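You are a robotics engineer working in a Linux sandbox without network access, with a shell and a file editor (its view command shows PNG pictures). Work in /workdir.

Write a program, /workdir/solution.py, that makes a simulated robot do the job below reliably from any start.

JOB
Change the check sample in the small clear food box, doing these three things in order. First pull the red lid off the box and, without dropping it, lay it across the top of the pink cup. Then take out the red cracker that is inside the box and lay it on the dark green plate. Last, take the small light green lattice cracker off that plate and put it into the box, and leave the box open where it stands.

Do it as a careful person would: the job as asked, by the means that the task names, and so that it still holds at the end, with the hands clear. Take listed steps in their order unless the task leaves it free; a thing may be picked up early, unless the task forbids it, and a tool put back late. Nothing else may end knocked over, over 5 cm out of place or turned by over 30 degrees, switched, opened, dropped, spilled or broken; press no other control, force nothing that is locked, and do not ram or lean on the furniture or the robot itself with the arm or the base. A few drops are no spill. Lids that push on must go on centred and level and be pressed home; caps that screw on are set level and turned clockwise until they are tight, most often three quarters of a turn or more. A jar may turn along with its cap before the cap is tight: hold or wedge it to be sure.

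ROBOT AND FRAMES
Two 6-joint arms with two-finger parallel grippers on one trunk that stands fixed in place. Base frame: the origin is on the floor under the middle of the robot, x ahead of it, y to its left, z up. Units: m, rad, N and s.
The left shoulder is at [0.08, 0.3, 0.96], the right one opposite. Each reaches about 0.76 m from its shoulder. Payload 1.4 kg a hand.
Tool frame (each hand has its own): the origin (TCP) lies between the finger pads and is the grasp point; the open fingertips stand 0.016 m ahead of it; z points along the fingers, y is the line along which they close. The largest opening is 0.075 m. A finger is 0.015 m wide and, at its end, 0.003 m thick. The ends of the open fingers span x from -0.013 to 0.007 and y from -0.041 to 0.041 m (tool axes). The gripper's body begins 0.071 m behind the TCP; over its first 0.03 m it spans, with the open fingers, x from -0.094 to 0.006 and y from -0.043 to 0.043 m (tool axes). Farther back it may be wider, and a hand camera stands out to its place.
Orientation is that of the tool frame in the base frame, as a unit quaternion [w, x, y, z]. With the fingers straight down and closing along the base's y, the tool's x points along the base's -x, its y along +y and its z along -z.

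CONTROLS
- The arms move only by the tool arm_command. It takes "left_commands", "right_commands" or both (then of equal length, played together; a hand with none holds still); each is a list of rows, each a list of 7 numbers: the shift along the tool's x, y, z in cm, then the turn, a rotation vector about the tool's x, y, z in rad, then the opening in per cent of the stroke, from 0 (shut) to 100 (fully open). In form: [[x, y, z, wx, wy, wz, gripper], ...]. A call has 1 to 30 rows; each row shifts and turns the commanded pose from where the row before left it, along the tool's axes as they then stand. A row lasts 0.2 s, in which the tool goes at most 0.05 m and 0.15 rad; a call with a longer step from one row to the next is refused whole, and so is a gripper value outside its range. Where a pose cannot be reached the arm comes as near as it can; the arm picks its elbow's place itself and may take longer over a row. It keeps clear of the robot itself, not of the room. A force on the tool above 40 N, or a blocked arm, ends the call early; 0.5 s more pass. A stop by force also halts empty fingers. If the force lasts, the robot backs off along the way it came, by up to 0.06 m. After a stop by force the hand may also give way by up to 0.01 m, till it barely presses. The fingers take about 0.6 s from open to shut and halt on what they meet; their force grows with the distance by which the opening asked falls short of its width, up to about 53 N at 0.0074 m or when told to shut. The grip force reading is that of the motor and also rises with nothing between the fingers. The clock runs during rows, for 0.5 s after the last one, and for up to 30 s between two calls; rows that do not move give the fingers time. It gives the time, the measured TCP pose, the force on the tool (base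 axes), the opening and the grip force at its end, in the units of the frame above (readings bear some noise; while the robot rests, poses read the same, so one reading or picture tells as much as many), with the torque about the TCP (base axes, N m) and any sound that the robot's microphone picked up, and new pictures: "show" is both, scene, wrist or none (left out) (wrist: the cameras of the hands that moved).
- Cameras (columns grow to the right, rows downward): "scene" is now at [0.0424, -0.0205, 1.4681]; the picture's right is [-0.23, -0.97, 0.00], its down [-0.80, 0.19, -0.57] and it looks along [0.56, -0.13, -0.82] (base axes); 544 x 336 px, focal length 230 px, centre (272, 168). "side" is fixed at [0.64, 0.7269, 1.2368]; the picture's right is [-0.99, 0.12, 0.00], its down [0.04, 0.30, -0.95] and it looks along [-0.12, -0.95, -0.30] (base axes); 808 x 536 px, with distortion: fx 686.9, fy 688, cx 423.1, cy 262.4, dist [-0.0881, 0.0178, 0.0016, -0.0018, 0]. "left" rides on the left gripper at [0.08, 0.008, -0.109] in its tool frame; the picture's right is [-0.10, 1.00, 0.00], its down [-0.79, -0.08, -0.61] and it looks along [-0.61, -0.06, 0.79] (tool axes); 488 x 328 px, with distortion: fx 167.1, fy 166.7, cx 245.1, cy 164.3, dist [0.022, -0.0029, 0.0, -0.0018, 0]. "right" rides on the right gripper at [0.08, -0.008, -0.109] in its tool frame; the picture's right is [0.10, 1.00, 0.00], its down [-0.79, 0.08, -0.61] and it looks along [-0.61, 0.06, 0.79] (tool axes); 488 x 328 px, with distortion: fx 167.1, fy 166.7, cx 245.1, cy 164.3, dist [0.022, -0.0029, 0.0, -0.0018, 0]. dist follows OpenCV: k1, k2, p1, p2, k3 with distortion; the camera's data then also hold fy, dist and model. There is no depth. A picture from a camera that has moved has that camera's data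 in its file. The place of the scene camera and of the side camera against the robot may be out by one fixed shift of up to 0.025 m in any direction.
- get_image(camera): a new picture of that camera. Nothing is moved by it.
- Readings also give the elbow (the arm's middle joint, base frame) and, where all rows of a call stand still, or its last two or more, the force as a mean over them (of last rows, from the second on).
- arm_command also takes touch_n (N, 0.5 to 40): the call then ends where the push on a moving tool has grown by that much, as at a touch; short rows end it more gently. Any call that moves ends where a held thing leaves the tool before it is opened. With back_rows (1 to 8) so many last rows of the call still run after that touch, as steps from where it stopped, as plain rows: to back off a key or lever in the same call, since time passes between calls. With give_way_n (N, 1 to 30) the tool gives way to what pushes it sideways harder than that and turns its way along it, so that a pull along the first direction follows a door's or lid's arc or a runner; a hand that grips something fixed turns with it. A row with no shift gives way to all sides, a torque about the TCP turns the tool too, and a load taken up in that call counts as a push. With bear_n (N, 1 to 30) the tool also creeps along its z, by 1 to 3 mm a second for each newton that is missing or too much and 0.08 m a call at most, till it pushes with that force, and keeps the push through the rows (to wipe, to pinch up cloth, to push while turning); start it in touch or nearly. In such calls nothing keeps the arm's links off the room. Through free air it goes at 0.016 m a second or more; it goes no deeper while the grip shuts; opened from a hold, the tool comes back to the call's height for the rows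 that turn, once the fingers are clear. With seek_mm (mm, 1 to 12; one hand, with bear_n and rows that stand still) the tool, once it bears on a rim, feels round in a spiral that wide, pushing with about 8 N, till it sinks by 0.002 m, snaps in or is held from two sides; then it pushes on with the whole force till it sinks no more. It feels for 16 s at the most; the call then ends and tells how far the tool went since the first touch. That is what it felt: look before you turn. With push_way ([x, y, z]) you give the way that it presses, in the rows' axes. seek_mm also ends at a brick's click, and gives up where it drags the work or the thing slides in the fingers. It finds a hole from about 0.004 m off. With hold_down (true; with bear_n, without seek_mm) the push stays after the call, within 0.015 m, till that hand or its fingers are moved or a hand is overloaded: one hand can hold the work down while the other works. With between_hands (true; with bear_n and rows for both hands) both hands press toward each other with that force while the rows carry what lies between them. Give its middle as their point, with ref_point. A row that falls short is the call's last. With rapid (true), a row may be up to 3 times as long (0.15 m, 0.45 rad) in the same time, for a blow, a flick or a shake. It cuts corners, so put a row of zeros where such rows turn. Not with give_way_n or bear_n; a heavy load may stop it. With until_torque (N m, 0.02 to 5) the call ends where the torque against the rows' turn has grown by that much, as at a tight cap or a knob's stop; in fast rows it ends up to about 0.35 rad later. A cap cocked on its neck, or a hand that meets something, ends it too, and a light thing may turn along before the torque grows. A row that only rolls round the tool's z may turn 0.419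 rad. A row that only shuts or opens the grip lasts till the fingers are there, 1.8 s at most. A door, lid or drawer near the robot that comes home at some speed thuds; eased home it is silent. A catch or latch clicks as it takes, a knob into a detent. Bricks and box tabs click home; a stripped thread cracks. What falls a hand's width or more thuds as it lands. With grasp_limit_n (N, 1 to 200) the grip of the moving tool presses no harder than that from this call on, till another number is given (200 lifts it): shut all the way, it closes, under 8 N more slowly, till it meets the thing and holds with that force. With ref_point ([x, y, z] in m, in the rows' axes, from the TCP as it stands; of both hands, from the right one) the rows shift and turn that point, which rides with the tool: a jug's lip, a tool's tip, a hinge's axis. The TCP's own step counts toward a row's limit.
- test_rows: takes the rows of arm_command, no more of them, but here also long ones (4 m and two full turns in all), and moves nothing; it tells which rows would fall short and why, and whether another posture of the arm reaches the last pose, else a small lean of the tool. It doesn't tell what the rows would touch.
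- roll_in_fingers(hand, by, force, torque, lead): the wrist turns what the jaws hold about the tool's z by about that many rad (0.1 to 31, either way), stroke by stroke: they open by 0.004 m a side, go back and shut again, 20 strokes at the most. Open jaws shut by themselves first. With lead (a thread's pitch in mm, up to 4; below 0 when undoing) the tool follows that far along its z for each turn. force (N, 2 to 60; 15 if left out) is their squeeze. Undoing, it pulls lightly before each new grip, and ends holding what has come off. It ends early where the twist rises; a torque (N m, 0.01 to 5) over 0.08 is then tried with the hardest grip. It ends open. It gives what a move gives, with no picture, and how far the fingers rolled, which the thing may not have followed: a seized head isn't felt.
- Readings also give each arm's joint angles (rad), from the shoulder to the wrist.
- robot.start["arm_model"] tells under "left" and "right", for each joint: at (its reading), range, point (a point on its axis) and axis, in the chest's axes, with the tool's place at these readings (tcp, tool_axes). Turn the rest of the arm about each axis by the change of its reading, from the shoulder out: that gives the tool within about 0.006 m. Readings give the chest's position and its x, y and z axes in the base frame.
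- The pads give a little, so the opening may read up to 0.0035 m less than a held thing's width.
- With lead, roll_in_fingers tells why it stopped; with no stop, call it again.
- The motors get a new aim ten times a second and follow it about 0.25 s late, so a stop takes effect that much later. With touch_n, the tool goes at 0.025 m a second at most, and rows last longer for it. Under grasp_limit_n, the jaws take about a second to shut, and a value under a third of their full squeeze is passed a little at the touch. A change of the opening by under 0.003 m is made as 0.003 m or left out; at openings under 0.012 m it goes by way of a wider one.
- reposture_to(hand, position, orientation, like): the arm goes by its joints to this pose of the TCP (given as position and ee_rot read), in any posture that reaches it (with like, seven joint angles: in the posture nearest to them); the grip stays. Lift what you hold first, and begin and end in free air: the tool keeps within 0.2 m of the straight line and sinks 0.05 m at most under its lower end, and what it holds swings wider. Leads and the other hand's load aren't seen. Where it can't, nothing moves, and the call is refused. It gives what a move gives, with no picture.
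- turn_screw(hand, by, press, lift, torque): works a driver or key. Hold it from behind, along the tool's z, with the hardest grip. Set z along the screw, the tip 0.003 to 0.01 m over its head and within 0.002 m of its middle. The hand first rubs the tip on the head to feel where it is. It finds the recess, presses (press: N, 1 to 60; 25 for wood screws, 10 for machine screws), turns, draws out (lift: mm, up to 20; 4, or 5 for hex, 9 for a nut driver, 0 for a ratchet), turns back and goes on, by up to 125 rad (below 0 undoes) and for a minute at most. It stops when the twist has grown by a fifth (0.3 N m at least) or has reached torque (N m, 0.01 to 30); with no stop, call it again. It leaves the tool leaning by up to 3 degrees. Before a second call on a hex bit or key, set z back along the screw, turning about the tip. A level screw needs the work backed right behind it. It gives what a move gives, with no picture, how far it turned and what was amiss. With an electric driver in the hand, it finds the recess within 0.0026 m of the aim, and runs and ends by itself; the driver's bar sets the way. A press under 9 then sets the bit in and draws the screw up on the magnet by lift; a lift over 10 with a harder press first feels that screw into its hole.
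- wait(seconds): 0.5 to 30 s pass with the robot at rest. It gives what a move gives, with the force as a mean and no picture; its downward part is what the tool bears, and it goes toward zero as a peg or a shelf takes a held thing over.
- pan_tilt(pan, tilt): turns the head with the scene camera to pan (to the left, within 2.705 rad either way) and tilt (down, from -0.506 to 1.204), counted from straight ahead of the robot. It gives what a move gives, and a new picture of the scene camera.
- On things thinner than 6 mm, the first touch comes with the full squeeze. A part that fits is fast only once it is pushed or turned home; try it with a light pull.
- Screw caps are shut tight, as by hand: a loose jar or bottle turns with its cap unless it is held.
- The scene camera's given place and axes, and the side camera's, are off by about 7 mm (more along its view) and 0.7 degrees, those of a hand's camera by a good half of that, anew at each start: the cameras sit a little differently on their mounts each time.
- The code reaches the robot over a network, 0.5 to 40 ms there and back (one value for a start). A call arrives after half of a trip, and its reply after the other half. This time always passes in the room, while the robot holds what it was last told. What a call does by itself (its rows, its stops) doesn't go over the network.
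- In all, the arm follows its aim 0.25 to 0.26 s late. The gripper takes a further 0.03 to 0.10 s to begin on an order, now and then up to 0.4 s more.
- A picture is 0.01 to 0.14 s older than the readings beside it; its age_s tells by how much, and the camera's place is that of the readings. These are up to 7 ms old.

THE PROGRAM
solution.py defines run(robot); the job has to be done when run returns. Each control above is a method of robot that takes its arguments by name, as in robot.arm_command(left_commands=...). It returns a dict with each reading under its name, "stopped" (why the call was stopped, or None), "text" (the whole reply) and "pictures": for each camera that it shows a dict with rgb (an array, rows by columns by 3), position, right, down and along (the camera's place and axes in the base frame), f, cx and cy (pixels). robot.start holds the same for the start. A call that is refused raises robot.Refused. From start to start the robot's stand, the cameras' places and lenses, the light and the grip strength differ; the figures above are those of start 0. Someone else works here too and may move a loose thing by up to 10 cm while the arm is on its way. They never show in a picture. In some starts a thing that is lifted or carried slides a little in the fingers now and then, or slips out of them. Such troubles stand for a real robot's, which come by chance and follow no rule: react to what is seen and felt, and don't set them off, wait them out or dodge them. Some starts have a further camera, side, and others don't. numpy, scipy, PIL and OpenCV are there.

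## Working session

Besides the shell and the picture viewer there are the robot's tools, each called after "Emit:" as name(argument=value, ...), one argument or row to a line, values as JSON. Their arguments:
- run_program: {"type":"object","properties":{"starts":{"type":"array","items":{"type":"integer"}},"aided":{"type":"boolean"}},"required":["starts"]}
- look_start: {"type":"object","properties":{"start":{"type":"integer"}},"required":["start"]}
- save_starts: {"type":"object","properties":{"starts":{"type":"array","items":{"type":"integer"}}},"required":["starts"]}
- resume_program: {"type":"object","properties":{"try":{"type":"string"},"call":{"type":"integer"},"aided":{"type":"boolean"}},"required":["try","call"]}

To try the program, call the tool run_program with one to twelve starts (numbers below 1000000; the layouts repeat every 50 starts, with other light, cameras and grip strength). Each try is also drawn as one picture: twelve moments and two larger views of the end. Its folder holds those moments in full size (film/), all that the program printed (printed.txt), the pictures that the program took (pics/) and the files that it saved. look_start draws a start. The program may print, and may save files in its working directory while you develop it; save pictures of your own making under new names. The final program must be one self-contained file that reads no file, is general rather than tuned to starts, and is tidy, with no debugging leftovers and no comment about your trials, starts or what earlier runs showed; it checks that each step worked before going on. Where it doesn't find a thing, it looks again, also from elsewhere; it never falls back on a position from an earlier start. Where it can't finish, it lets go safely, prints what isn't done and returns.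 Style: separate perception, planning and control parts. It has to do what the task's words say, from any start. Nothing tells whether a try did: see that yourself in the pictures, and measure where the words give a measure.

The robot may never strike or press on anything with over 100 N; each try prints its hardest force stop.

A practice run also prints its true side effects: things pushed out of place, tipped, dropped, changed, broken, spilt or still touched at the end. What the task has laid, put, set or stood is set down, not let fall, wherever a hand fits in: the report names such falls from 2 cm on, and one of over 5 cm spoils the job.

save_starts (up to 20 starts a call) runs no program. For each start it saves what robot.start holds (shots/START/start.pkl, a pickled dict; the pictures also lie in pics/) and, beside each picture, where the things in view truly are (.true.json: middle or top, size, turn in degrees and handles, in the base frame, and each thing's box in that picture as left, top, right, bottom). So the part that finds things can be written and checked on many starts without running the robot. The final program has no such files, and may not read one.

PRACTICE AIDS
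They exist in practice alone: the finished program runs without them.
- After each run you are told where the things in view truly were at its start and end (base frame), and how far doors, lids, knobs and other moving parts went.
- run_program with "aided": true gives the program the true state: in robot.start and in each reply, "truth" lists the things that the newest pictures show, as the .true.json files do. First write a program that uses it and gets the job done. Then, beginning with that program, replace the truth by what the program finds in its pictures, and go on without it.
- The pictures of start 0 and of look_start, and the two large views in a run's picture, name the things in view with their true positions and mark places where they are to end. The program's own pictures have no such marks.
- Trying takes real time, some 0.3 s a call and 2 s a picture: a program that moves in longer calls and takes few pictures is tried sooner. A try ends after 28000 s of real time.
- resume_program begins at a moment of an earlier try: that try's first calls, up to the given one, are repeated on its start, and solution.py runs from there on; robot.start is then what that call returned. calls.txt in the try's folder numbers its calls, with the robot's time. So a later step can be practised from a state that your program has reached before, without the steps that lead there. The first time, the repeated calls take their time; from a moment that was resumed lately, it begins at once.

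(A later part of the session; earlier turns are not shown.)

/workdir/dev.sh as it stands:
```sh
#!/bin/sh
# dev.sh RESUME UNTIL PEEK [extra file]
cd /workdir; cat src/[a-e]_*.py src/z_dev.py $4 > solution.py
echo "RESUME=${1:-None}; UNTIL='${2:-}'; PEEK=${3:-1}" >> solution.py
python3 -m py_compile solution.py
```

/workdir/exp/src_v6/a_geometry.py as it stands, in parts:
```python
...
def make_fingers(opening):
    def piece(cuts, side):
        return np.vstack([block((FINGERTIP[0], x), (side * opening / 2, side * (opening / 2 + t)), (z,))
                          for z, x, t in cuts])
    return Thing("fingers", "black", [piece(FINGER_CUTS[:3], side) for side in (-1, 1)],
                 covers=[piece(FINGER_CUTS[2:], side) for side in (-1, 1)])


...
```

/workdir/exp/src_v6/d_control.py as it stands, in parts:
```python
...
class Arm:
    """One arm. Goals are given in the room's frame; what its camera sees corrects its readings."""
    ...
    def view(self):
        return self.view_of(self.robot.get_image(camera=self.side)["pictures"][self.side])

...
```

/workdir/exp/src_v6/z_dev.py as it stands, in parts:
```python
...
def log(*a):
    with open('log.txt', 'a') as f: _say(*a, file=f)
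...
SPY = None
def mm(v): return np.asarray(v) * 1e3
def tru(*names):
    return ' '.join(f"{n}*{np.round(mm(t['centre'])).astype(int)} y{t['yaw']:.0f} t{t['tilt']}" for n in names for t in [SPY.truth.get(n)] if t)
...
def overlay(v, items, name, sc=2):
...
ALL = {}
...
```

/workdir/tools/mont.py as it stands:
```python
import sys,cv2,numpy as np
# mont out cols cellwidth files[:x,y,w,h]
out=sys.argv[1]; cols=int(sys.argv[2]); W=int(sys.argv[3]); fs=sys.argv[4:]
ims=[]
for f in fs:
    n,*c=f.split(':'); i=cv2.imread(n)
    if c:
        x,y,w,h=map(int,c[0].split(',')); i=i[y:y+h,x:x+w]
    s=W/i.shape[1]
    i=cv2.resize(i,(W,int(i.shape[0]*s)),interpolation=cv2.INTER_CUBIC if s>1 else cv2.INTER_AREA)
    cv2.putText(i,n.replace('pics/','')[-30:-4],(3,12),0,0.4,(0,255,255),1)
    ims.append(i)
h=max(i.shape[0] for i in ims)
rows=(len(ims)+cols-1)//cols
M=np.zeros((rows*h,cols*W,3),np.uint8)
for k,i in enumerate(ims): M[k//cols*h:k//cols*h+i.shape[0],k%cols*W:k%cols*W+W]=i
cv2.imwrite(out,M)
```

Emit:
run_program(
  starts=[312,349,313,314,315,316,317,318,319,320,321,322],
)

```text
start 312: the program ran to its end; ended at 222 s after 183 calls; force stops 0; side effects: none; picture: runs/062_start312/film.png
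truly, at the start (base frame, m): food box middle [0.5, 0.03, 0.83], turned 0.0 degrees; cracker middle [0.5, 0.03, 0.812], turned -90.0 degrees; side plate middle [0.51, -0.18, 0.81], turned -90.0 degrees; cracker middle [0.51, -0.18, 0.814], turned -90.0 degrees; marker pen middle [0.63, -0.351, 0.808], turned -90.0 degrees; lid middle [0.5, 0.03, 0.859], turned 0.0 degrees; marker cap middle [0.682, -0.351, 0.809], turned -90.0 degrees; top left chest drawer middle [0.554, 0.194, 0.644], slid to 0.0 (shut 0.0, open 0.343); top right chest drawer middle [0.554, -0.194, 0.644], slid to 0.0 (shut 0.0, open 0.343); dial middle [0.71, -0.3, 0.848], turned to 0.0 degrees (shut 0.0, open 355.0); kitchen timer middle [0.71, -0.3, 0.817], turned -90.0 degrees; plastic cup middle [0.66, -0.05, 0.85], turned -90.0 degrees; tumbler middle [0.78, 0.33, 0.846], turned -90.0 degrees; dish cloth middle [0.582, 0.638, 0.801], its own corners [[0.478, 0.747, 0.801], [0.472, 0.54, 0.801], [0.681, 0.533, 0.801], [0.686, 0.74, 0.802]], 100% lying open
truly, at the end (base frame, m): food box middle [0.485, 0.022, 0.83], turned -14.0 degrees; cracker middle [0.472, -0.156, 0.814], turned -104.0 degrees; side plate middle [0.51, -0.18, 0.81], turned -90.0 degrees; cracker middle [0.486, 0.026, 0.812], turned -96.0 degrees; marker pen middle [0.63, -0.351, 0.808], turned -90.0 degrees; marker cap middle [0.682, -0.351, 0.809], turned -90.0 degrees; dial middle [0.71, -0.3, 0.848], turned to 0.0 degrees (shut 0.0, open 355.0); kitchen timer middle [0.71, -0.3, 0.817], turned -90.0 degrees; lid middle [0.66, -0.051, 0.898], turned -6.0 degrees; top left chest drawer middle [0.554, 0.194, 0.644], slid to 0.0 (shut 0.0, open 0.343); plastic cup middle [0.66, -0.05, 0.85], turned -90.0 degrees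; top right chest drawer middle [0.554, -0.194, 0.644], slid to 0.0 (shut 0.0, open 0.343); dish cloth middle [0.582, 0.638, 0.801], its own corners [[0.478, 0.747, 0.801], [0.472, 0.54, 0.801], [0.681, 0.533, 0.801], [0.686, 0.74, 0.802]], 100% lying open
truly, parts that move: top left chest drawer slides from 0 (shut) to 343 (open) mm: 0 at the start, 0 to 0 on the way, 0 at the end; top right chest drawer slides from 0 (shut) to 343 (open) mm: 0 at the start, 0 to 0 on the way, 0 at the end; dial turns from 0 (shut) to 355 (open) degrees: 0 at the start, 0 to 0 on the way, 0 at the end; middle left chest drawer slides from 0 (shut) to 343 (open) mm: 0 at the start, 0 to 0 on the way, 0 at the end; middle right chest drawer slides from 0 (shut) to 343 (open) mm: 0 at the start, 0 to 0 on the way, 0 at the end
The lid lies on the cup, the red cracker on the plate, the green one in the open box.

start 349: the program ran to its end; ended at 190 s after 154 calls; force stops 0; side effects: none; picture: runs/062_start349/film.png
truly, at the start (base frame, m): food box middle [0.45, 0.08, 0.83], turned 0.0 degrees; cracker middle [0.45, 0.08, 0.812], turned -90.0 degrees; side plate middle [0.46, -0.13, 0.81], turned -90.0 degrees; cracker middle [0.46, -0.13, 0.814], turned -90.0 degrees; marker pen middle [0.58, -0.301, 0.808], turned -90.0 degrees; lid middle [0.45, 0.08, 0.859], turned 0.0 degrees; marker cap middle [0.632, -0.301, 0.809], turned -90.0 degrees; dial middle [0.66, -0.25, 0.848], turned to 0.0 degrees (shut 0.0, open 355.0); top left chest drawer middle [0.504, 0.244, 0.644], slid to 0.0 (shut 0.0, open 0.343); kitchen timer middle [0.66, -0.25, 0.817], turned -90.0 degrees; top right chest drawer middle [0.504, -0.144, 0.644], slid to 0.0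 (shut 0.0, open 0.343); tumbler middle [0.73, 0.38, 0.846], turned -90.0 degrees; plastic cup middle [0.61, 0.0, 0.85], turned -90.0 degrees; dish cloth middle [0.532, 0.688, 0.801], its own corners [[0.428, 0.797, 0.801], [0.422, 0.59, 0.801], [0.631, 0.583, 0.801], [0.636, 0.79, 0.802]], 100% lying open
truly, at the end (base frame, m): food box middle [0.455, 0.08, 0.83], turned -5.0 degrees; cracker middle [0.438, -0.09, 0.814], turned -106.0 degrees; side plate middle [0.46, -0.13, 0.81], turned -90.0 degrees; cracker middle [0.455, 0.083, 0.812], turned -79.0 degrees; marker pen middle [0.58, -0.301, 0.808], turned -90.0 degrees; marker cap middle [0.632, -0.301, 0.809], turned -90.0 degrees; dial middle [0.66, -0.25, 0.848], turned to 0.0 degrees (shut 0.0, open 355.0); kitchen timer middle [0.66, -0.25, 0.817], turned -90.0 degrees; top left chest drawer middle [0.504, 0.244, 0.644], slid to 0.0 (shut 0.0, open 0.343); tumbler middle [0.73, 0.38, 0.846], turned -90.0 degrees; lid middle [0.613, 0.0, 0.898], turned -4.0 degrees; plastic cup middle [0.61, 0.0, 0.85], turned -90.0 degrees; top right chest drawer middle [0.504, -0.144, 0.644], slid to 0.0 (shut 0.0, open 0.343)
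truly, parts that move: dial turns from 0 (shut) to 355 (open) degrees: 0 at the start, 0 to 0 on the way, 0 at the end; top left chest drawer slides from 0 (shut) to 343 (open) mm: 0 at the start, 0 to 0 on the way, 0 at the end; top right chest drawer slides from 0 (shut) to 343 (open) mm: 0 at the start, 0 to 0 on the way, 0 at the end; middle left chest drawer slides from 0 (shut) to 343 (open) mm: 0 at the start, 0 to 0 on the way, 0 at the end; middle right chest drawer slides from 0 (shut) to 343 (open) mm: 0 at the start, 0 to 0 on the way, 0 at the end
The lid lies on the cup, the red cracker on the plate, the green one in the open box.

start 313: the program ran to its end; ended at 181 s after 145 calls; force stops 0; side effects: none; picture: runs/062_start313/film.png
truly, at the start (base frame, m): food box middle [0.45, 0.13, 0.83], turned 0.0 degrees; cracker middle [0.45, 0.13, 0.812], turned -90.0 degrees; side plate middle [0.46, -0.08, 0.81], turned -90.0 degrees; cracker middle [0.46, -0.08, 0.814], turned -90.0 degrees; lid middle [0.45, 0.13, 0.859], turned 0.0 degrees; marker pen middle [0.58, -0.251, 0.808], turned -90.0 degrees; marker cap middle [0.632, -0.251, 0.809], turned -90.0 degrees; top left chest drawer middle [0.504, 0.294, 0.644], slid to 0.0 (shut 0.0, open 0.343); dial middle [0.66, -0.2, 0.848], turned to 0.0 degrees (shut 0.0, open 355.0); kitchen timer middle [0.66, -0.2, 0.817], turned -90.0 degrees; plastic cup middle [0.61, 0.05, 0.85], turned -90.0 degrees; top right chest drawer middle [0.504, -0.094, 0.644], slid to 0.0 (shut 0.0, open 0.343); tumbler middle [0.73, 0.43, 0.846], turned -90.0 degrees
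truly, at the end (base frame, m): food box middle [0.448, 0.126, 0.83], turned -9.0 degrees; cracker middle [0.44, -0.042, 0.814], turned -74.0 degrees; side plate middle [0.46, -0.08, 0.81], turned -90.0 degrees; cracker middle [0.449, 0.128, 0.812], turned -117.0 degrees; marker pen middle [0.58, -0.251, 0.808], turned -90.0 degrees; marker cap middle [0.632, -0.251, 0.809], turned -90.0 degrees; dial middle [0.66, -0.2, 0.848], turned to 0.0 degrees (shut 0.0, open 355.0); lid middle [0.614, 0.049, 0.898], turned -9.0 degrees; kitchen timer middle [0.66, -0.2, 0.817], turned -90.0 degrees; plastic cup middle [0.61, 0.05, 0.85], turned -90.0 degrees; top left chest drawer middle [0.504, 0.294, 0.644], slid to 0.0 (shut 0.0, open 0.343); tumbler middle [0.73, 0.43, 0.846], turned -90.0 degrees
truly, parts that move: top left chest drawer slides from 0 (shut) to 343 (open) mm: 0 at the start, 0 to 0 on the way, 0 at the end; dial turns from 0 (shut) to 355 (open) degrees: 0 at the start, 0 to 0 on the way, 0 at the end; top right chest drawer slides from 0 (shut) to 343 (open) mm: 0 at the start, 0 to 0 on the way, 0 at the end; middle left chest drawer slides from 0 (shut) to 343 (open) mm: 0 at the start, 0 to 0 on the way, 0 at the end; middle right chest drawer slides from 0 (shut) to 343 (open) mm: 0 at the start, 0 to 0 on the way, 0 at the end
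The lid lies on the cup, the red cracker on the plate, the green one in the open box.

start 314: the program ran to its end; ended at 228 s after 181 calls; force stops 0; side effects: none; picture: runs/062_start314/film.png
truly, at the start (base frame, m): food box middle [0.5, 0.08, 0.83], turned 0.0 degrees; cracker middle [0.5, 0.08, 0.812], turned -90.0 degrees; side plate middle [0.51, -0.13, 0.81], turned -90.0 degrees; cracker middle [0.51, -0.13, 0.814], turned -90.0 degrees; marker pen middle [0.63, -0.301, 0.808], turned -90.0 degrees; lid middle [0.5, 0.08, 0.859], turned 0.0 degrees; top left chest drawer middle [0.554, 0.244, 0.644], slid to 0.0 (shut 0.0, open 0.343); marker cap middle [0.682, -0.301, 0.809], turned -90.0 degrees; dial middle [0.71, -0.25, 0.848], turned to 0.0 degrees (shut 0.0, open 355.0); kitchen timer middle [0.71, -0.25, 0.817], turned -90.0 degrees; top right chest drawer middle [0.554, -0.144, 0.644], slid to 0.0 (shut 0.0, open 0.343); tumbler middle [0.78, 0.38, 0.846], turned -90.0 degrees; plastic cup middle [0.66, 0.0, 0.85], turned -90.0 degrees; dish cloth middle [0.582, 0.688, 0.801], its own corners [[0.478, 0.797, 0.801], [0.472, 0.59, 0.801], [0.681, 0.583, 0.801], [0.686, 0.79, 0.802]], 100% lying open
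truly, at the end (base frame, m): food box middle [0.497, 0.075, 0.83], turned -14.0 degrees; cracker middle [0.494, -0.095, 0.814], turned -53.0 degrees; side plate middle [0.51, -0.13, 0.81], turned -90.0 degrees; cracker middle [0.499, 0.081, 0.812], turned -144.0 degrees; marker pen middle [0.63, -0.301, 0.808], turned -90.0 degrees; marker cap middle [0.682, -0.301, 0.809], turned -90.0 degrees; dial middle [0.71, -0.25, 0.848], turned to 0.0 degrees (shut 0.0, open 355.0); kitchen timer middle [0.71, -0.25, 0.817], turned -90.0 degrees; top left chest drawer middle [0.554, 0.244, 0.644], slid to 0.0 (shut 0.0, open 0.343); lid middle [0.662, -0.001, 0.898], turned -5.0 degrees; top right chest drawer middle [0.554, -0.144, 0.644], slid to 0.0 (shut 0.0, open 0.343)
truly, parts that move: top left chest drawer slides from 0 (shut) to 343 (open) mm: 0 at the start, 0 to 0 on the way, 0 at the end; dial turns from 0 (shut) to 355 (open) degrees: 0 at the start, 0 to 0 on the way, 0 at the end; top right chest drawer slides from 0 (shut) to 343 (open) mm: 0 at the start, 0 to 0 on the way, 0 at the end; middle left chest drawer slides from 0 (shut) to 343 (open) mm: 0 at the start, 0 to 0 on the way, 0 at the end; middle right chest drawer slides from 0 (shut) to 343 (open) mm: 0 at the start, 0 to 0 on the way, 0 at the end
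The lid lies on the cup, the red cracker on the plate, the green one in the open box.

start 315: the program ran to its end; ended at 186 s after 153 calls; force stops 0; side effects: none; picture: runs/062_start315/film.png
truly, at the start (base frame, m): food box middle [0.4, 0.08, 0.83], turned 0.0 degrees; cracker middle [0.4, 0.08, 0.812], turned -90.0 degrees; side plate middle [0.41, -0.13, 0.81], turned -90.0 degrees; cracker middle [0.41, -0.13, 0.814], turned -90.0 degrees; marker pen middle [0.53, -0.301, 0.808], turned -90.0 degrees; marker cap middle [0.582, -0.301, 0.809], turned -90.0 degrees; lid middle [0.4, 0.08, 0.859], turned 0.0 degrees; dial middle [0.61, -0.25, 0.848], turned to 0.0 degrees (shut 0.0, open 355.0); kitchen timer middle [0.61, -0.25, 0.817], turned -90.0 degrees; top left chest drawer middle [0.454, 0.244, 0.644], slid to 0.0 (shut 0.0, open 0.343); top right chest drawer middle [0.454, -0.144, 0.644], slid to 0.0 (shut 0.0, open 0.343); tumbler middle [0.68, 0.38, 0.846], turned -90.0 degrees; plastic cup middle [0.56, 0.0, 0.85], turned -90.0 degrees; dish cloth middle [0.482, 0.688, 0.801], its own corners [[0.378, 0.797, 0.801], [0.372, 0.59, 0.801], [0.581, 0.583, 0.801], [0.586, 0.79, 0.802]], 100% lying open
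truly, at the end (base frame, m): food box middle [0.408, 0.077, 0.83], turned -5.0 degrees; cracker middle [0.389, -0.091, 0.814], turned -106.0 degrees; side plate middle [0.41, -0.13, 0.81], turned -90.0 degrees; cracker middle [0.412, 0.077, 0.812], turned -78.0 degrees; marker pen middle [0.53, -0.301, 0.808], turned -90.0 degrees; marker cap middle [0.582, -0.301, 0.809], turned -90.0 degrees; dial middle [0.61, -0.25, 0.848], turned to 0.0 degrees (shut 0.0, open 355.0); kitchen timer middle [0.61, -0.25, 0.817], turned -90.0 degrees; tumbler middle [0.68, 0.38, 0.846], turned -90.0 degrees; lid middle [0.56, 0.0, 0.898], turned -10.0 degrees; top left chest drawer middle [0.454, 0.244, 0.644], slid to 0.0 (shut 0.0, open 0.343); plastic cup middle [0.56, 0.0, 0.85], turned -90.0 degrees; top right chest drawer middle [0.454, -0.144, 0.644], slid to 0.0 (shut 0.0, open 0.343)
truly, parts that move: dial turns from 0 (shut) to 355 (open) degrees: 0 at the start, 0 to 0 on the way, 0 at the end; top left chest drawer slides from 0 (shut) to 343 (open) mm: 0 at the start, 0 to 0 on the way, 0 at the end; top right chest drawer slides from 0 (shut) to 343 (open) mm: 0 at the start, 0 to 0 on the way, 0 at the end; middle left chest drawer slides from 0 (shut) to 343 (open) mm: 0 at the start, 0 to 0 on the way, 0 at the end; middle right chest drawer slides from 0 (shut) to 343 (open) mm: 0 at the start, 0 to 0 on the way, 0 at the end
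The lid lies on the cup, the red cracker on the plate, the green one in the open box.

start 316: the program ran to its end; ended at 217 s after 176 calls; force stops 0; side effects: none; picture: runs/062_start316/film.png
truly, at the start (base frame, m): food box middle [0.45, 0.03, 0.83], turned 0.0 degrees; cracker middle [0.45, 0.03, 0.812], turned -90.0 degrees; side plate middle [0.46, -0.18, 0.81], turned -90.0 degrees; cracker middle [0.46, -0.18, 0.814], turned -90.0 degrees; marker pen middle [0.58, -0.351, 0.808], turned -90.0 degrees; marker cap middle [0.632, -0.351, 0.809], turned -90.0 degrees; dial middle [0.66, -0.3, 0.848], turned to 0.0 degrees (shut 0.0, open 355.0); kitchen timer middle [0.66, -0.3, 0.817], turned -90.0 degrees; lid middle [0.45, 0.03, 0.859], turned 0.0 degrees; top right chest drawer middle [0.504, -0.194, 0.644], slid to 0.0 (shut 0.0, open 0.343); top left chest drawer middle [0.504, 0.194, 0.644], slid to 0.0 (shut 0.0, open 0.343); plastic cup middle [0.61, -0.05, 0.85], turned -90.0 degrees; tumbler middle [0.73, 0.33, 0.846], turned -90.0 degrees; dish cloth middle [0.532, 0.638, 0.801], its own corners [[0.428, 0.747, 0.801], [0.422, 0.54, 0.801], [0.631, 0.533, 0.801], [0.636, 0.74, 0.802]], 100% lying open
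truly, at the end (base frame, m): food box middle [0.443, 0.032, 0.83], turned -14.0 degrees; cracker middle [0.435, -0.14, 0.814], turned -109.0 degrees; side plate middle [0.46, -0.18, 0.81], turned -90.0 degrees; cracker middle [0.437, 0.035, 0.812], turned -83.0 degrees; marker pen middle [0.58, -0.351, 0.808], turned -90.0 degrees; dial middle [0.66, -0.3, 0.848], turned to 0.0 degrees (shut 0.0, open 355.0); marker cap middle [0.632, -0.351, 0.809], turned -90.0 degrees; kitchen timer middle [0.66, -0.3, 0.817], turned -90.0 degrees; lid middle [0.612, -0.052, 0.898], turned 0.0 degrees; plastic cup middle [0.61, -0.05, 0.85], turned -90.0 degrees; tumbler middle [0.73, 0.33, 0.846], turned -90.0 degrees; top left chest drawer middle [0.504, 0.194, 0.644], slid to 0.0 (shut 0.0, open 0.343); top right chest drawer middle [0.504, -0.194, 0.644], slid to 0.0 (shut 0.0, open 0.343); dish cloth middle [0.532, 0.638, 0.801], its own corners [[0.428, 0.747, 0.801], [0.422, 0.54, 0.801], [0.631, 0.533, 0.801], [0.636, 0.74, 0.802]], 100% lying open
truly, parts that move: dial turns from 0 (shut) to 355 (open) degrees: 0 at the start, 0 to 0 on the way, 0 at the end; top right chest drawer slides from 0 (shut) to 343 (open) mm: 0 at the start, 0 to 0 on the way, 0 at the end; top left chest drawer slides from 0 (shut) to 343 (open) mm: 0 at the start, 0 to 0 on the way, 0 at the end; middle left chest drawer slides from 0 (shut) to 343 (open) mm: 0 at the start, 0 to 0 on the way, 0 at the end; middle right chest drawer slides from 0 (shut) to 343 (open) mm: 0 at the start, 0 to 0 on the way, 0 at the end
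The lid lies on the cup, the red cracker on the plate, the green one in the open box.

start 317: the program ran to its end; ended at 225 s after 184 calls; force stops 0; side effects: none; picture: runs/062_start317/film.png
truly, at the start (base frame, m): food box middle [0.45, 0.08, 0.83], turned 0.0 degrees; cracker middle [0.45, 0.08, 0.812], turned -90.0 degrees; side plate middle [0.46, -0.13, 0.81], turned -90.0 degrees; cracker middle [0.46, -0.13, 0.814], turned -90.0 degrees; marker pen middle [0.58, -0.301, 0.808], turned -90.0 degrees; lid middle [0.45, 0.08, 0.859], turned 0.0 degrees; marker cap middle [0.632, -0.301, 0.809], turned -90.0 degrees; dial middle [0.66, -0.25, 0.848], turned to 0.0 degrees (shut 0.0, open 355.0); top left chest drawer middle [0.504, 0.244, 0.644], slid to 0.0 (shut 0.0, open 0.343); kitchen timer middle [0.66, -0.25, 0.817], turned -90.0 degrees; top right chest drawer middle [0.504, -0.144, 0.644], slid to 0.0 (shut 0.0, open 0.343); tumbler middle [0.73, 0.38, 0.846], turned -90.0 degrees; plastic cup middle [0.61, 0.0, 0.85], turned -90.0 degrees; dish cloth middle [0.532, 0.688, 0.801], its own corners [[0.428, 0.797, 0.801], [0.422, 0.59, 0.801], [0.631, 0.583, 0.801], [0.636, 0.79, 0.802]], 100% lying open
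truly, at the end (base frame, m): food box middle [0.438, 0.073, 0.83], turned -8.0 degrees; cracker middle [0.435, -0.097, 0.814], turned -105.0 degrees; side plate middle [0.46, -0.13, 0.81], turned -90.0 degrees; cracker middle [0.439, 0.075, 0.812], turned -80.0 degrees; marker pen middle [0.58, -0.301, 0.808], turned -90.0 degrees; marker cap middle [0.632, -0.301, 0.809], turned -90.0 degrees; dial middle [0.66, -0.25, 0.848], turned to 0.0 degrees (shut 0.0, open 355.0); kitchen timer middle [0.66, -0.25, 0.817], turned -90.0 degrees; top left chest drawer middle [0.504, 0.244, 0.644], slid to 0.0 (shut 0.0, open 0.343); tumbler middle [0.73, 0.38, 0.846], turned -90.0 degrees; lid middle [0.613, 0.0, 0.898], turned 0.0 degrees; plastic cup middle [0.61, 0.0, 0.85], turned -90.0 degrees; top right chest drawer middle [0.504, -0.144, 0.644], slid to 0.0 (shut 0.0, open 0.343); dish cloth middle [0.532, 0.688, 0.801], its own corners [[0.428, 0.797, 0.801], [0.422, 0.59, 0.801], [0.631, 0.583, 0.801], [0.636, 0.79, 0.802]], 100% lying open
truly, parts that move: dial turns from 0 (shut) to 355 (open) degrees: 0 at the start, 0 to 0 on the way, 0 at the end; top left chest drawer slides from 0 (shut) to 343 (open) mm: 0 at the start, 0 to 0 on the way, 0 at the end; top right chest drawer slides from 0 (shut) to 343 (open) mm: 0 at the start, 0 to 0 on the way, 0 at the end; middle left chest drawer slides from 0 (shut) to 343 (open) mm: 0 at the start, 0 to 0 on the way, 0 at the end; middle right chest drawer slides from 0 (shut) to 343 (open) mm: 0 at the start, 0 to 0 on the way, 0 at the end
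The lid lies on the cup, the red cracker on the plate, the green one in the open box.

start 318: the program ran to its end; ended at 231 s after 189 calls; force stops 0; side effects: none; picture: runs/062_start318/film.png
truly, at the start (base frame, m): food box middle [0.5, 0.03, 0.83], turned 0.0 degrees; cracker middle [0.5, 0.03, 0.812], turned -90.0 degrees; side plate middle [0.51, -0.18, 0.81], turned -90.0 degrees; cracker middle [0.51, -0.18, 0.814], turned -90.0 degrees; marker pen middle [0.63, -0.351, 0.808], turned -90.0 degrees; lid middle [0.5, 0.03, 0.859], turned 0.0 degrees; top left chest drawer middle [0.554, 0.194, 0.644], slid to 0.0 (shut 0.0, open 0.343); top right chest drawer middle [0.554, -0.194, 0.644], slid to 0.0 (shut 0.0, open 0.343); dial middle [0.71, -0.3, 0.848], turned to 0.0 degrees (shut 0.0, open 355.0); kitchen timer middle [0.71, -0.3, 0.817], turned -90.0 degrees; plastic cup middle [0.66, -0.05, 0.85], turned -90.0 degrees; tumbler middle [0.78, 0.33, 0.846], turned -90.0 degrees; dish cloth middle [0.582, 0.638, 0.801], its own corners [[0.478, 0.747, 0.801], [0.472, 0.54, 0.801], [0.681, 0.533, 0.801], [0.686, 0.74, 0.802]], 100% lying open
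truly, at the end (base frame, m): food box middle [0.495, 0.028, 0.83], turned -15.0 degrees; cracker middle [0.512, -0.137, 0.814], turned -104.0 degrees; side plate middle [0.51, -0.18, 0.81], turned -90.0 degrees; cracker middle [0.5, 0.03, 0.812], turned -91.0 degrees; marker pen middle [0.63, -0.351, 0.808], turned -90.0 degrees; dial middle [0.71, -0.3, 0.848], turned to 0.0 degrees (shut 0.0, open 355.0); lid middle [0.661, -0.049, 0.898], turned -5.0 degrees; marker cap middle [0.682, -0.351, 0.809], turned -90.0 degrees; kitchen timer middle [0.71, -0.3, 0.817], turned -90.0 degrees; plastic cup middle [0.66, -0.05, 0.85], turned -90.0 degrees; top right chest drawer middle [0.554, -0.194, 0.644], slid to 0.0 (shut 0.0, open 0.343); top left chest drawer middle [0.554, 0.194, 0.644], slid to 0.0 (shut 0.0, open 0.343); dish cloth middle [0.582, 0.638, 0.801], its own corners [[0.478, 0.747, 0.801], [0.472, 0.54, 0.801], [0.681, 0.533, 0.801], [0.686, 0.74, 0.802]], 100% lying open
truly, parts that move: top left chest drawer slides from 0 (shut) to 343 (open) mm: 0 at the start, 0 to 0 on the way, 0 at the end; top right chest drawer slides from 0 (shut) to 343 (open) mm: 0 at the start, 0 to 0 on the way, 0 at the end; dial turns from 0 (shut) to 355 (open) degrees: 0 at the start, 0 to 0 on the way, 0 at the end; middle left chest drawer slides from 0 (shut) to 343 (open) mm: 0 at the start, 0 to 0 on the way, 0 at the end; middle right chest drawer slides from 0 (shut) to 343 (open) mm: 0 at the start, 0 to 0 on the way, 0 at the end
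Giving up: the lid is not where it was laid. Not done: checking the result.

start 319: the program ran to its end; ended at 257 s after 203 calls; force stops 0; side effects: none; picture: runs/062_start319/film.png
truly, at the start (base frame, m): food box middle [0.45, 0.13, 0.83], turned 0.0 degrees; cracker middle [0.45, 0.13, 0.812], turned -90.0 degrees; side plate middle [0.46, -0.08, 0.81], turned -90.0 degrees; cracker middle [0.46, -0.08, 0.814], turned -90.0 degrees; lid middle [0.45, 0.13, 0.859], turned 0.0 degrees; marker pen middle [0.58, -0.251, 0.808], turned -90.0 degrees; marker cap middle [0.632, -0.251, 0.809], turned -90.0 degrees; top left chest drawer middle [0.504, 0.294, 0.644], slid to 0.0 (shut 0.0, open 0.343); dial middle [0.66, -0.2, 0.848], turned to 0.0 degrees (shut 0.0, open 355.0); kitchen timer middle [0.66, -0.2, 0.817], turned -90.0 degrees; plastic cup middle [0.61, 0.05, 0.85], turned -90.0 degrees; top right chest drawer middle [0.504, -0.094, 0.644], slid to 0.0 (shut 0.0, open 0.343); tumbler middle [0.73, 0.43, 0.846], turned -90.0 degrees
truly, at the end (base frame, m): food box middle [0.46, 0.098, 0.83], turned -17.0 degrees; cracker middle [0.475, 0.074, 0.812], turned -106.0 degrees; side plate middle [0.46, -0.08, 0.81], turned -90.0 degrees; cracker middle [0.46, -0.08, 0.814], turned -90.0 degrees; marker pen middle [0.58, -0.251, 0.808], turned -90.0 degrees; marker cap middle [0.632, -0.251, 0.809], turned -90.0 degrees; dial middle [0.66, -0.2, 0.848], turned to 0.0 degrees (shut 0.0, open 355.0); kitchen timer middle [0.66, -0.2, 0.817], turned -90.0 degrees; lid middle [0.613, 0.051, 0.898], turned -10.0 degrees; plastic cup middle [0.61, 0.05, 0.85], turned -90.0 degrees; top left chest drawer middle [0.504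, 0.294, 0.644], slid to 0.0 (shut 0.0, open 0.343); tumbler middle [0.73, 0.43, 0.846], turned -90.0 degrees
truly, parts that move: top left chest drawer slides from 0 (shut) to 343 (open) mm: 0 at the start, 0 to 0 on the way, 0 at the end; dial turns from 0 (shut) to 355 (open) degrees: 0 at the start, 0 to 0 on the way, 0 at the end; top right chest drawer slides from 0 (shut) to 343 (open) mm: 0 at the start, 0 to 0 on the way, 0 at the end; middle left chest drawer slides from 0 (shut) to 343 (open) mm: 0 at the start, 0 to 0 on the way, 0 at the end
Trying again: the fingers have missed the red cracker.
Trying again: the fingers have missed the red cracker.
Trying again: the fingers have missed the red cracker.
Trying again: the fingers have missed the red cracker.
Trying again: the fingers have missed the red cracker.
Giving up: the fingers have missed the red cracker. Not done: laying the red cracker on the plate, putting the green cracker into the box, checking the result.

start 320: the program ran to its end; ended at 224 s after 184 calls; force stops 0; side effects: none; picture: runs/062_start320/film.png
truly, at the start (base frame, m): food box middle [0.5, 0.08, 0.83], turned 0.0 degrees; cracker middle [0.5, 0.08, 0.812], turned -90.0 degrees; side plate middle [0.51, -0.13, 0.81], turned -90.0 degrees; cracker middle [0.51, -0.13, 0.814], turned -90.0 degrees; marker pen middle [0.63, -0.301, 0.808], turned -90.0 degrees; lid middle [0.5, 0.08, 0.859], turned 0.0 degrees; top left chest drawer middle [0.554, 0.244, 0.644], slid to 0.0 (shut 0.0, open 0.343); marker cap middle [0.682, -0.301, 0.809], turned -90.0 degrees; dial middle [0.71, -0.25, 0.848], turned to 0.0 degrees (shut 0.0, open 355.0); kitchen timer middle [0.71, -0.25, 0.817], turned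 -90.0 degrees; top right chest drawer middle [0.554, -0.144, 0.644], slid to 0.0 (shut 0.0, open 0.343); tumbler middle [0.78, 0.38, 0.846], turned -90.0 degrees; plastic cup middle [0.66, 0.0, 0.85], turned -90.0 degrees; dish cloth middle [0.582, 0.688, 0.801], its own corners [[0.478, 0.797, 0.801], [0.472, 0.59, 0.801], [0.681, 0.583, 0.801], [0.686, 0.79, 0.802]], 100% lying open
truly, at the end (base frame, m): food box middle [0.5, 0.087, 0.83], turned -16.0 degrees; cracker middle [0.489, -0.091, 0.814], turned -55.0 degrees; side plate middle [0.51, -0.13, 0.81], turned -90.0 degrees; cracker middle [0.502, 0.092, 0.812], turned -120.0 degrees; marker pen middle [0.63, -0.301, 0.808], turned -90.0 degrees; marker cap middle [0.682, -0.301, 0.809], turned -90.0 degrees; dial middle [0.71, -0.25, 0.848], turned to 0.0 degrees (shut 0.0, open 355.0); kitchen timer middle [0.71, -0.25, 0.817], turned -90.0 degrees; top left chest drawer middle [0.554, 0.244, 0.644], slid to 0.0 (shut 0.0, open 0.343)
truly, parts that move: top left chest drawer slides from 0 (shut) to 343 (open) mm: 0 at the start, 0 to 0 on the way, 0 at the end; dial turns from 0 (shut) to 355 (open) degrees: 0 at the start, 0 to 0 on the way, 0 at the end; top right chest drawer slides from 0 (shut) to 343 (open) mm: 0 at the start, 0 to 0 on the way, 0 at the end; middle left chest drawer slides from 0 (shut) to 343 (open) mm: 0 at the start, 0 to 0 on the way, 0 at the end; middle right chest drawer slides from 0 (shut) to 343 (open) mm: 0 at the start, 0 to 0 on the way, 0 at the end
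The lid lies on the cup, the red cracker on the plate, the green one in the open box.

start 321: the program ran to its end; ended at 192 s after 158 calls; force stops 0; side effects: none; picture: runs/062_start321/film.png
truly, at the start (base frame, m): food box middle [0.4, 0.08, 0.83], turned 0.0 degrees; cracker middle [0.4, 0.08, 0.812], turned -90.0 degrees; side plate middle [0.41, -0.13, 0.81], turned -90.0 degrees; cracker middle [0.41, -0.13, 0.814], turned -90.0 degrees; marker pen middle [0.53, -0.301, 0.808], turned -90.0 degrees; marker cap middle [0.582, -0.301, 0.809], turned -90.0 degrees; dial middle [0.61, -0.25, 0.848], turned to 0.0 degrees (shut 0.0, open 355.0); lid middle [0.4, 0.08, 0.859], turned 0.0 degrees; kitchen timer middle [0.61, -0.25, 0.817], turned -90.0 degrees; top left chest drawer middle [0.454, 0.244, 0.644], slid to 0.0 (shut 0.0, open 0.343); top right chest drawer middle [0.454, -0.144, 0.644], slid to 0.0 (shut 0.0, open 0.343); tumbler middle [0.68, 0.38, 0.846], turned -90.0 degrees; plastic cup middle [0.56, 0.0, 0.85], turned -90.0 degrees; dish cloth middle [0.482, 0.688, 0.801], its own corners [[0.378, 0.797, 0.801], [0.372, 0.59, 0.801], [0.581, 0.583, 0.801], [0.586, 0.79, 0.802]], 100% lying open
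truly, at the end (base frame, m): food box middle [0.416, 0.074, 0.83], turned -1.0 degrees; cracker middle [0.384, -0.094, 0.814], turned -105.0 degrees; side plate middle [0.411, -0.13, 0.81], turned -90.0 degrees; cracker middle [0.42, 0.076, 0.812], turned -77.0 degrees; marker pen middle [0.53, -0.301, 0.808], turned -90.0 degrees; marker cap middle [0.582, -0.301, 0.809], turned -90.0 degrees; dial middle [0.61, -0.25, 0.848], turned to 0.0 degrees (shut 0.0, open 355.0); kitchen timer middle [0.61, -0.25, 0.817], turned -90.0 degrees; tumbler middle [0.68, 0.38, 0.846], turned -90.0 degrees; lid middle [0.562, 0.0, 0.898], turned -9.0 degrees; top left chest drawer middle [0.454, 0.244, 0.644], slid to 0.0 (shut 0.0, open 0.343); plastic cup middle [0.56, 0.0, 0.85], turned -90.0 degrees; top right chest drawer middle [0.454, -0.144, 0.644], slid to 0.0 (shut 0.0, open 0.343); dish cloth middle [0.482, 0.688, 0.801], its own corners [[0.378, 0.797, 0.801], [0.372, 0.59, 0.801], [0.581, 0.583, 0.801], [0.586, 0.79, 0.802]], 100% lying open
truly, parts that move: dial turns from 0 (shut) to 355 (open) degrees: 0 at the start, 0 to 0 on the way, 0 at the end; top left chest drawer slides from 0 (shut) to 343 (open) mm: 0 at the start, 0 to 0 on the way, 0 at the end; top right chest drawer slides from 0 (shut) to 343 (open) mm: 0 at the start, 0 to 0 on the way, 0 at the end; middle left chest drawer slides from 0 (shut) to 343 (open) mm: 0 at the start, 0 to 0 on the way, 0 at the end; middle right chest drawer slides from 0 (shut) to 343 (open) mm: 0 at the start, 0 to 0 on the way, 0 at the end
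Trying again: the cup has been moved.
The lid lies on the cup, the red cracker on the plate, the green one in the open box.

start 322: the program ran to its end; ended at 202 s after 168 calls; force stops 0; side effects: none; picture: runs/062_start322/film.png
truly, at the start (base frame, m): food box middle [0.45, 0.03, 0.83], turned 0.0 degrees; cracker middle [0.45, 0.03, 0.812], turned -90.0 degrees; side plate middle [0.46, -0.18, 0.81], turned -90.0 degrees; cracker middle [0.46, -0.18, 0.814], turned -90.0 degrees; marker pen middle [0.58, -0.351, 0.808], turned -90.0 degrees; marker cap middle [0.632, -0.351, 0.809], turned -90.0 degrees; dial middle [0.66, -0.3, 0.848], turned to 0.0 degrees (shut 0.0, open 355.0); kitchen timer middle [0.66, -0.3, 0.817], turned -90.0 degrees; lid middle [0.45, 0.03, 0.859], turned 0.0 degrees; top left chest drawer middle [0.504, 0.194, 0.644], slid to 0.0 (shut 0.0, open 0.343); top right chest drawer middle [0.504, -0.194, 0.644], slid to 0.0 (shut 0.0, open 0.343); plastic cup middle [0.61, -0.05, 0.85], turned -90.0 degrees; tumbler middle [0.73, 0.33, 0.846], turned -90.0 degrees; dish cloth middle [0.532, 0.638, 0.801], its own corners [[0.428, 0.747, 0.801], [0.422, 0.54, 0.801], [0.631, 0.533, 0.801], [0.636, 0.74, 0.802]], 100% lying open
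truly, at the end (base frame, m): food box middle [0.441, 0.032, 0.83], turned -11.0 degrees; cracker middle [0.42, -0.159, 0.814], turned -105.0 degrees; side plate middle [0.46, -0.18, 0.81], turned -90.0 degrees; cracker middle [0.454, 0.035, 0.812], turned -81.0 degrees; marker pen middle [0.58, -0.351, 0.808], turned -90.0 degrees; dial middle [0.66, -0.3, 0.848], turned to 0.0 degrees (shut 0.0, open 355.0); marker cap middle [0.632, -0.351, 0.809], turned -90.0 degrees; kitchen timer middle [0.66, -0.3, 0.817], turned -90.0 degrees; lid middle [0.61, -0.051, 0.898], turned -10.0 degrees; plastic cup middle [0.61, -0.05, 0.85], turned -90.0 degrees; top right chest drawer middle [0.504, -0.194, 0.644], slid to 0.0 (shut 0.0, open 0.343); dish cloth middle [0.532, 0.638, 0.801], its own corners [[0.428, 0.747, 0.801], [0.422, 0.54, 0.801], [0.631, 0.533, 0.801], [0.636, 0.74, 0.802]], 100% lying open; top left chest drawer middle [0.504, 0.194, 0.644], slid to 0.0 (shut 0.0, open 0.343); tumbler middle [0.73, 0.33, 0.846], turned -90.0 degrees
truly, parts that move: dial turns from 0 (shut) to 355 (open) degrees: 0 at the start, 0 to 0 on the way, 0 at the end; top left chest drawer slides from 0 (shut) to 343 (open) mm: 0 at the start, 0 to 0 on the way, 0 at the end; top right chest drawer slides from 0 (shut) to 343 (open) mm: 0 at the start, 0 to 0 on the way, 0 at the end; middle left chest drawer slides from 0 (shut) to 343 (open) mm: 0 at the start, 0 to 0 on the way, 0 at the end; middle right chest drawer slides from 0 (shut) to 343 (open) mm: 0 at the start, 0 to 0 on the way, 0 at the end
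The lid lies on the cup, the red cracker on the plate, the green one in the open box.
```

```bash
cd /workdir && ls runs/062_start319/pics | grep png | tail -42 | tr '\n' ' '; python3 tools/mont.py /tmp/m.png 4 488 $(ls runs/062_start319/pics/*.png | tail -26 | head -20)
```

```text
023_right.png 025_right.png 028_right.png 032_right.png 035_right.png 037_right.png 041_right.png 044_right.png 047_right.png 049_right.png 062_right.png 065_right.png 068_right.png 078_right.png 087_right.png 098_right.png 101_right.png 104_right.png 105_left.png 107_right.png 111_right.png 117_right.png 125_left.png 128_left.png 136_left.png 138_left.png 147_left.png 149_left.png 154_left.png 158_left.png 172_left.png 174_left.png 176_left.png 186_left.png 192_left.png 198_left.png 206_left.png 208_left.png 210_left.png 218_left.png 222_left.png 225_left.png 
```

View /tmp/m.png

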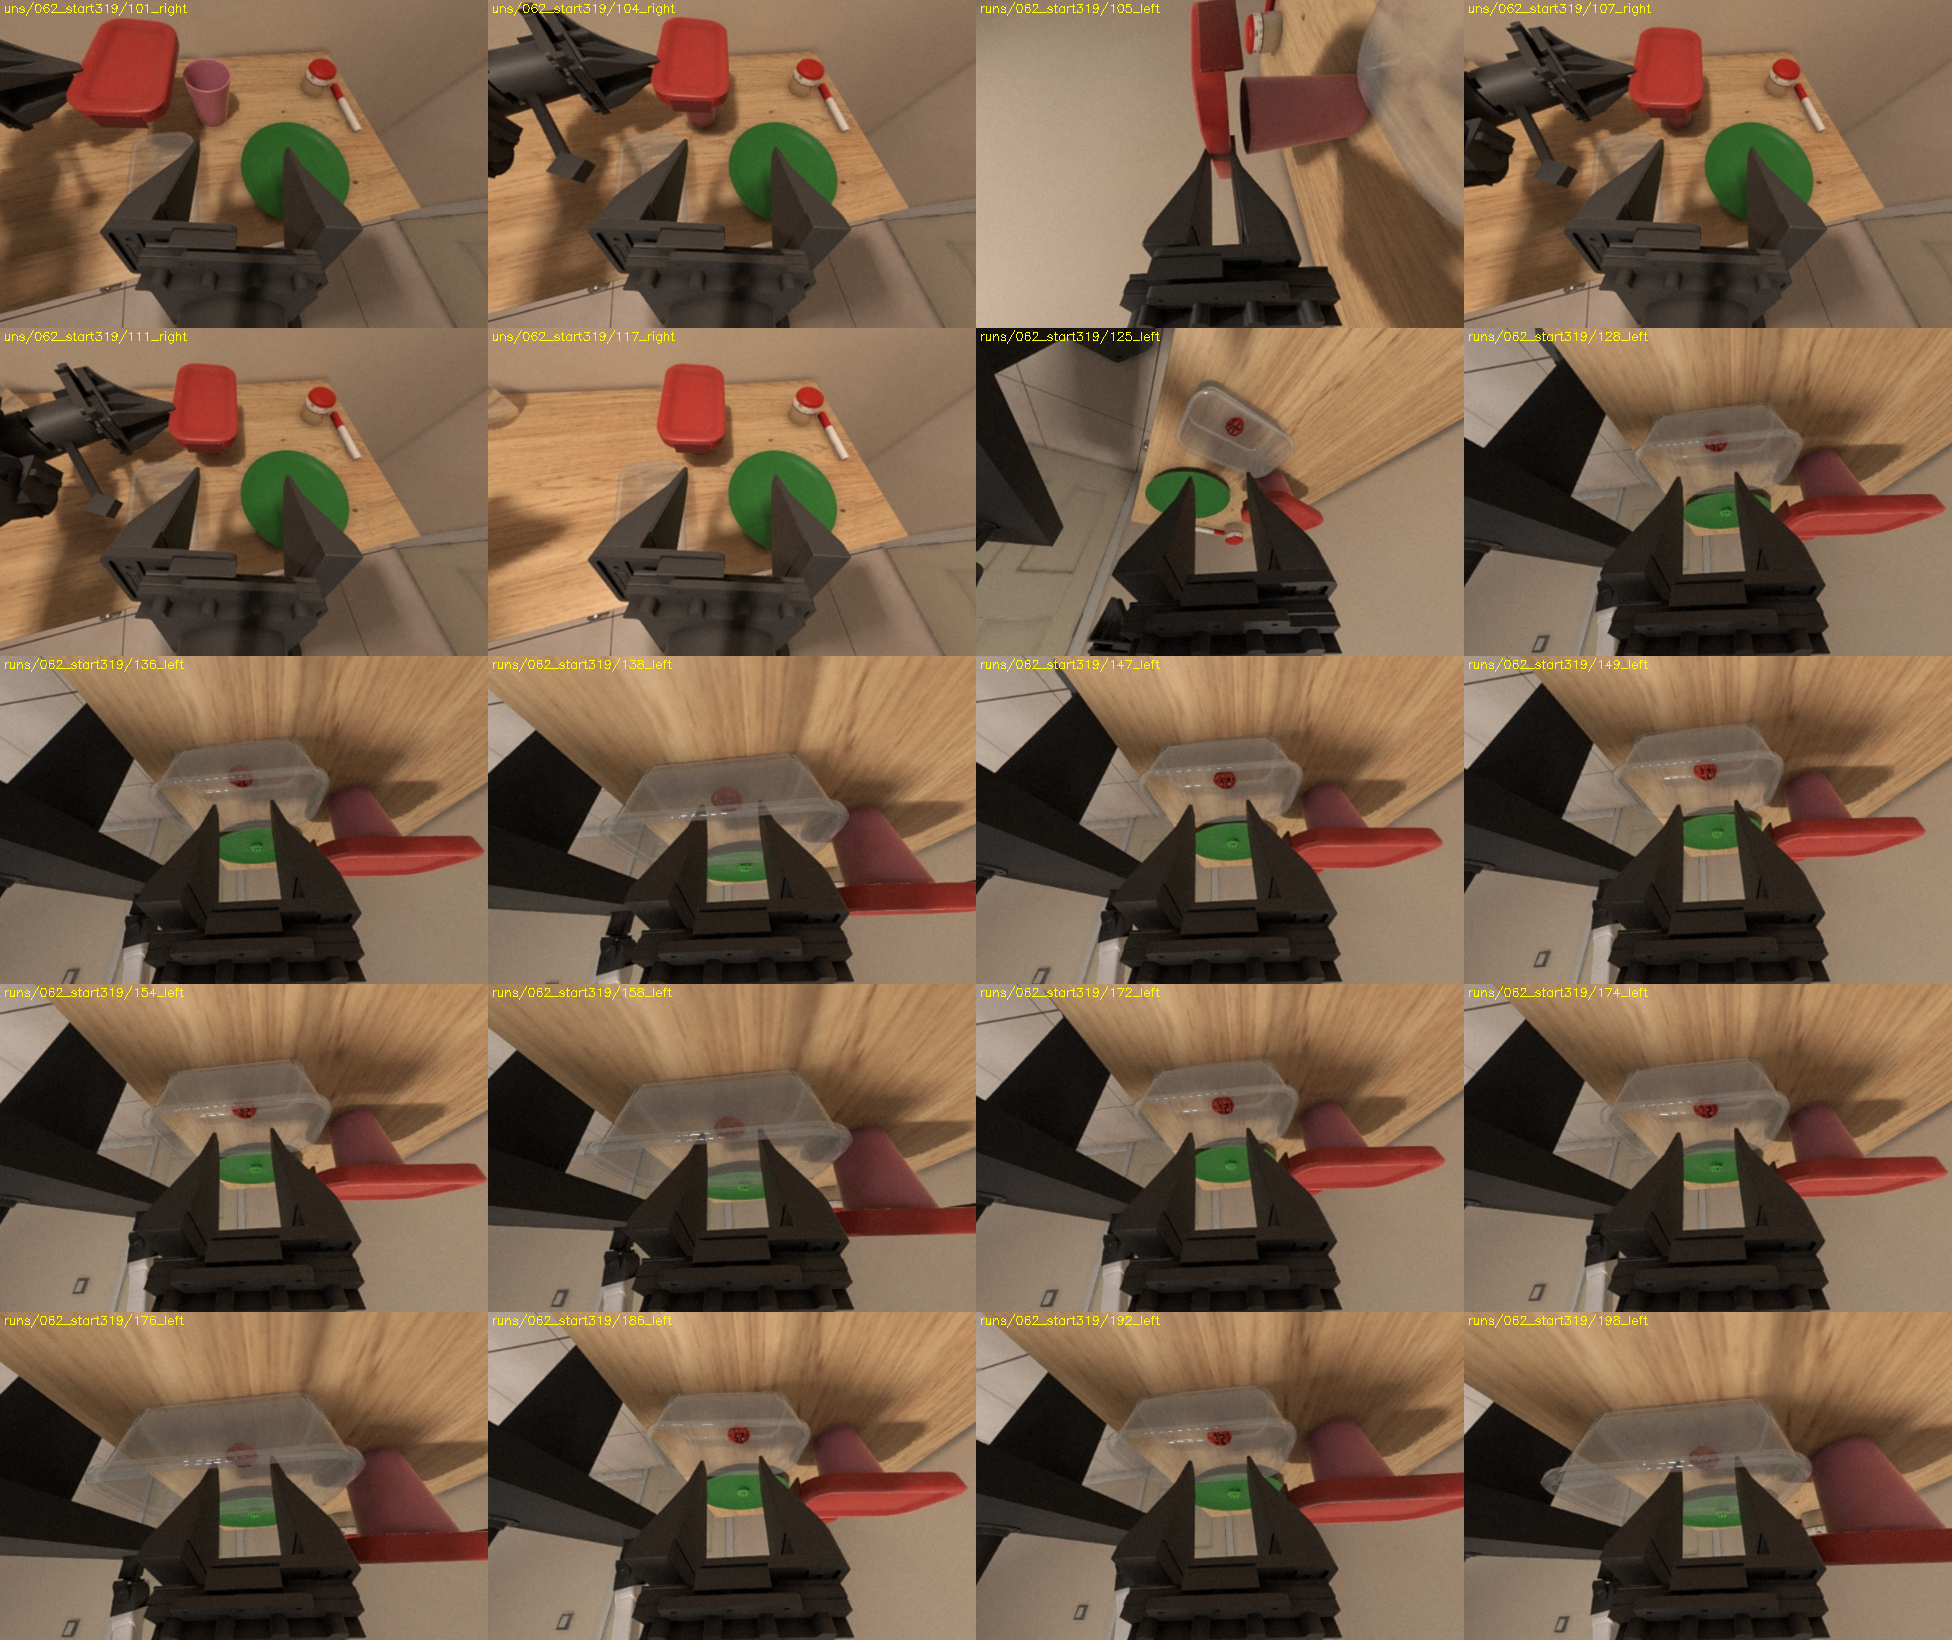

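```bash
cd /workdir && cat > exp/m4.py <<'EOF'

# pictures at the bottom of each pick
_sj = Arm.set_jaws
def _sj2(arm, opening, force=200):
    def shot(tag):
        v = arm.view(); overlay(v, [(make_fingers(arm.width), arm.pose), (ALL['Workplace'].room.box, ALL['Workplace'].room.box.pose)], f'b{SPY.n:03d}{tag}.jpg')
        log('      bottom', tag, 'tip', mm(arm.pose @ [0, 0, 0.014]), 'mount', mm(arm.mount_shift), round(arm.mount_support, 2), tru('red', 'green', 'food box'))
    if force < 100: shot('a')
    _sj(arm, opening, force)
    if force < 100: shot('b')
Arm.set_jaws = _sj2
EOF
./dev.sh None "" 1 exp/m4.py
```

```text
(no output)
```

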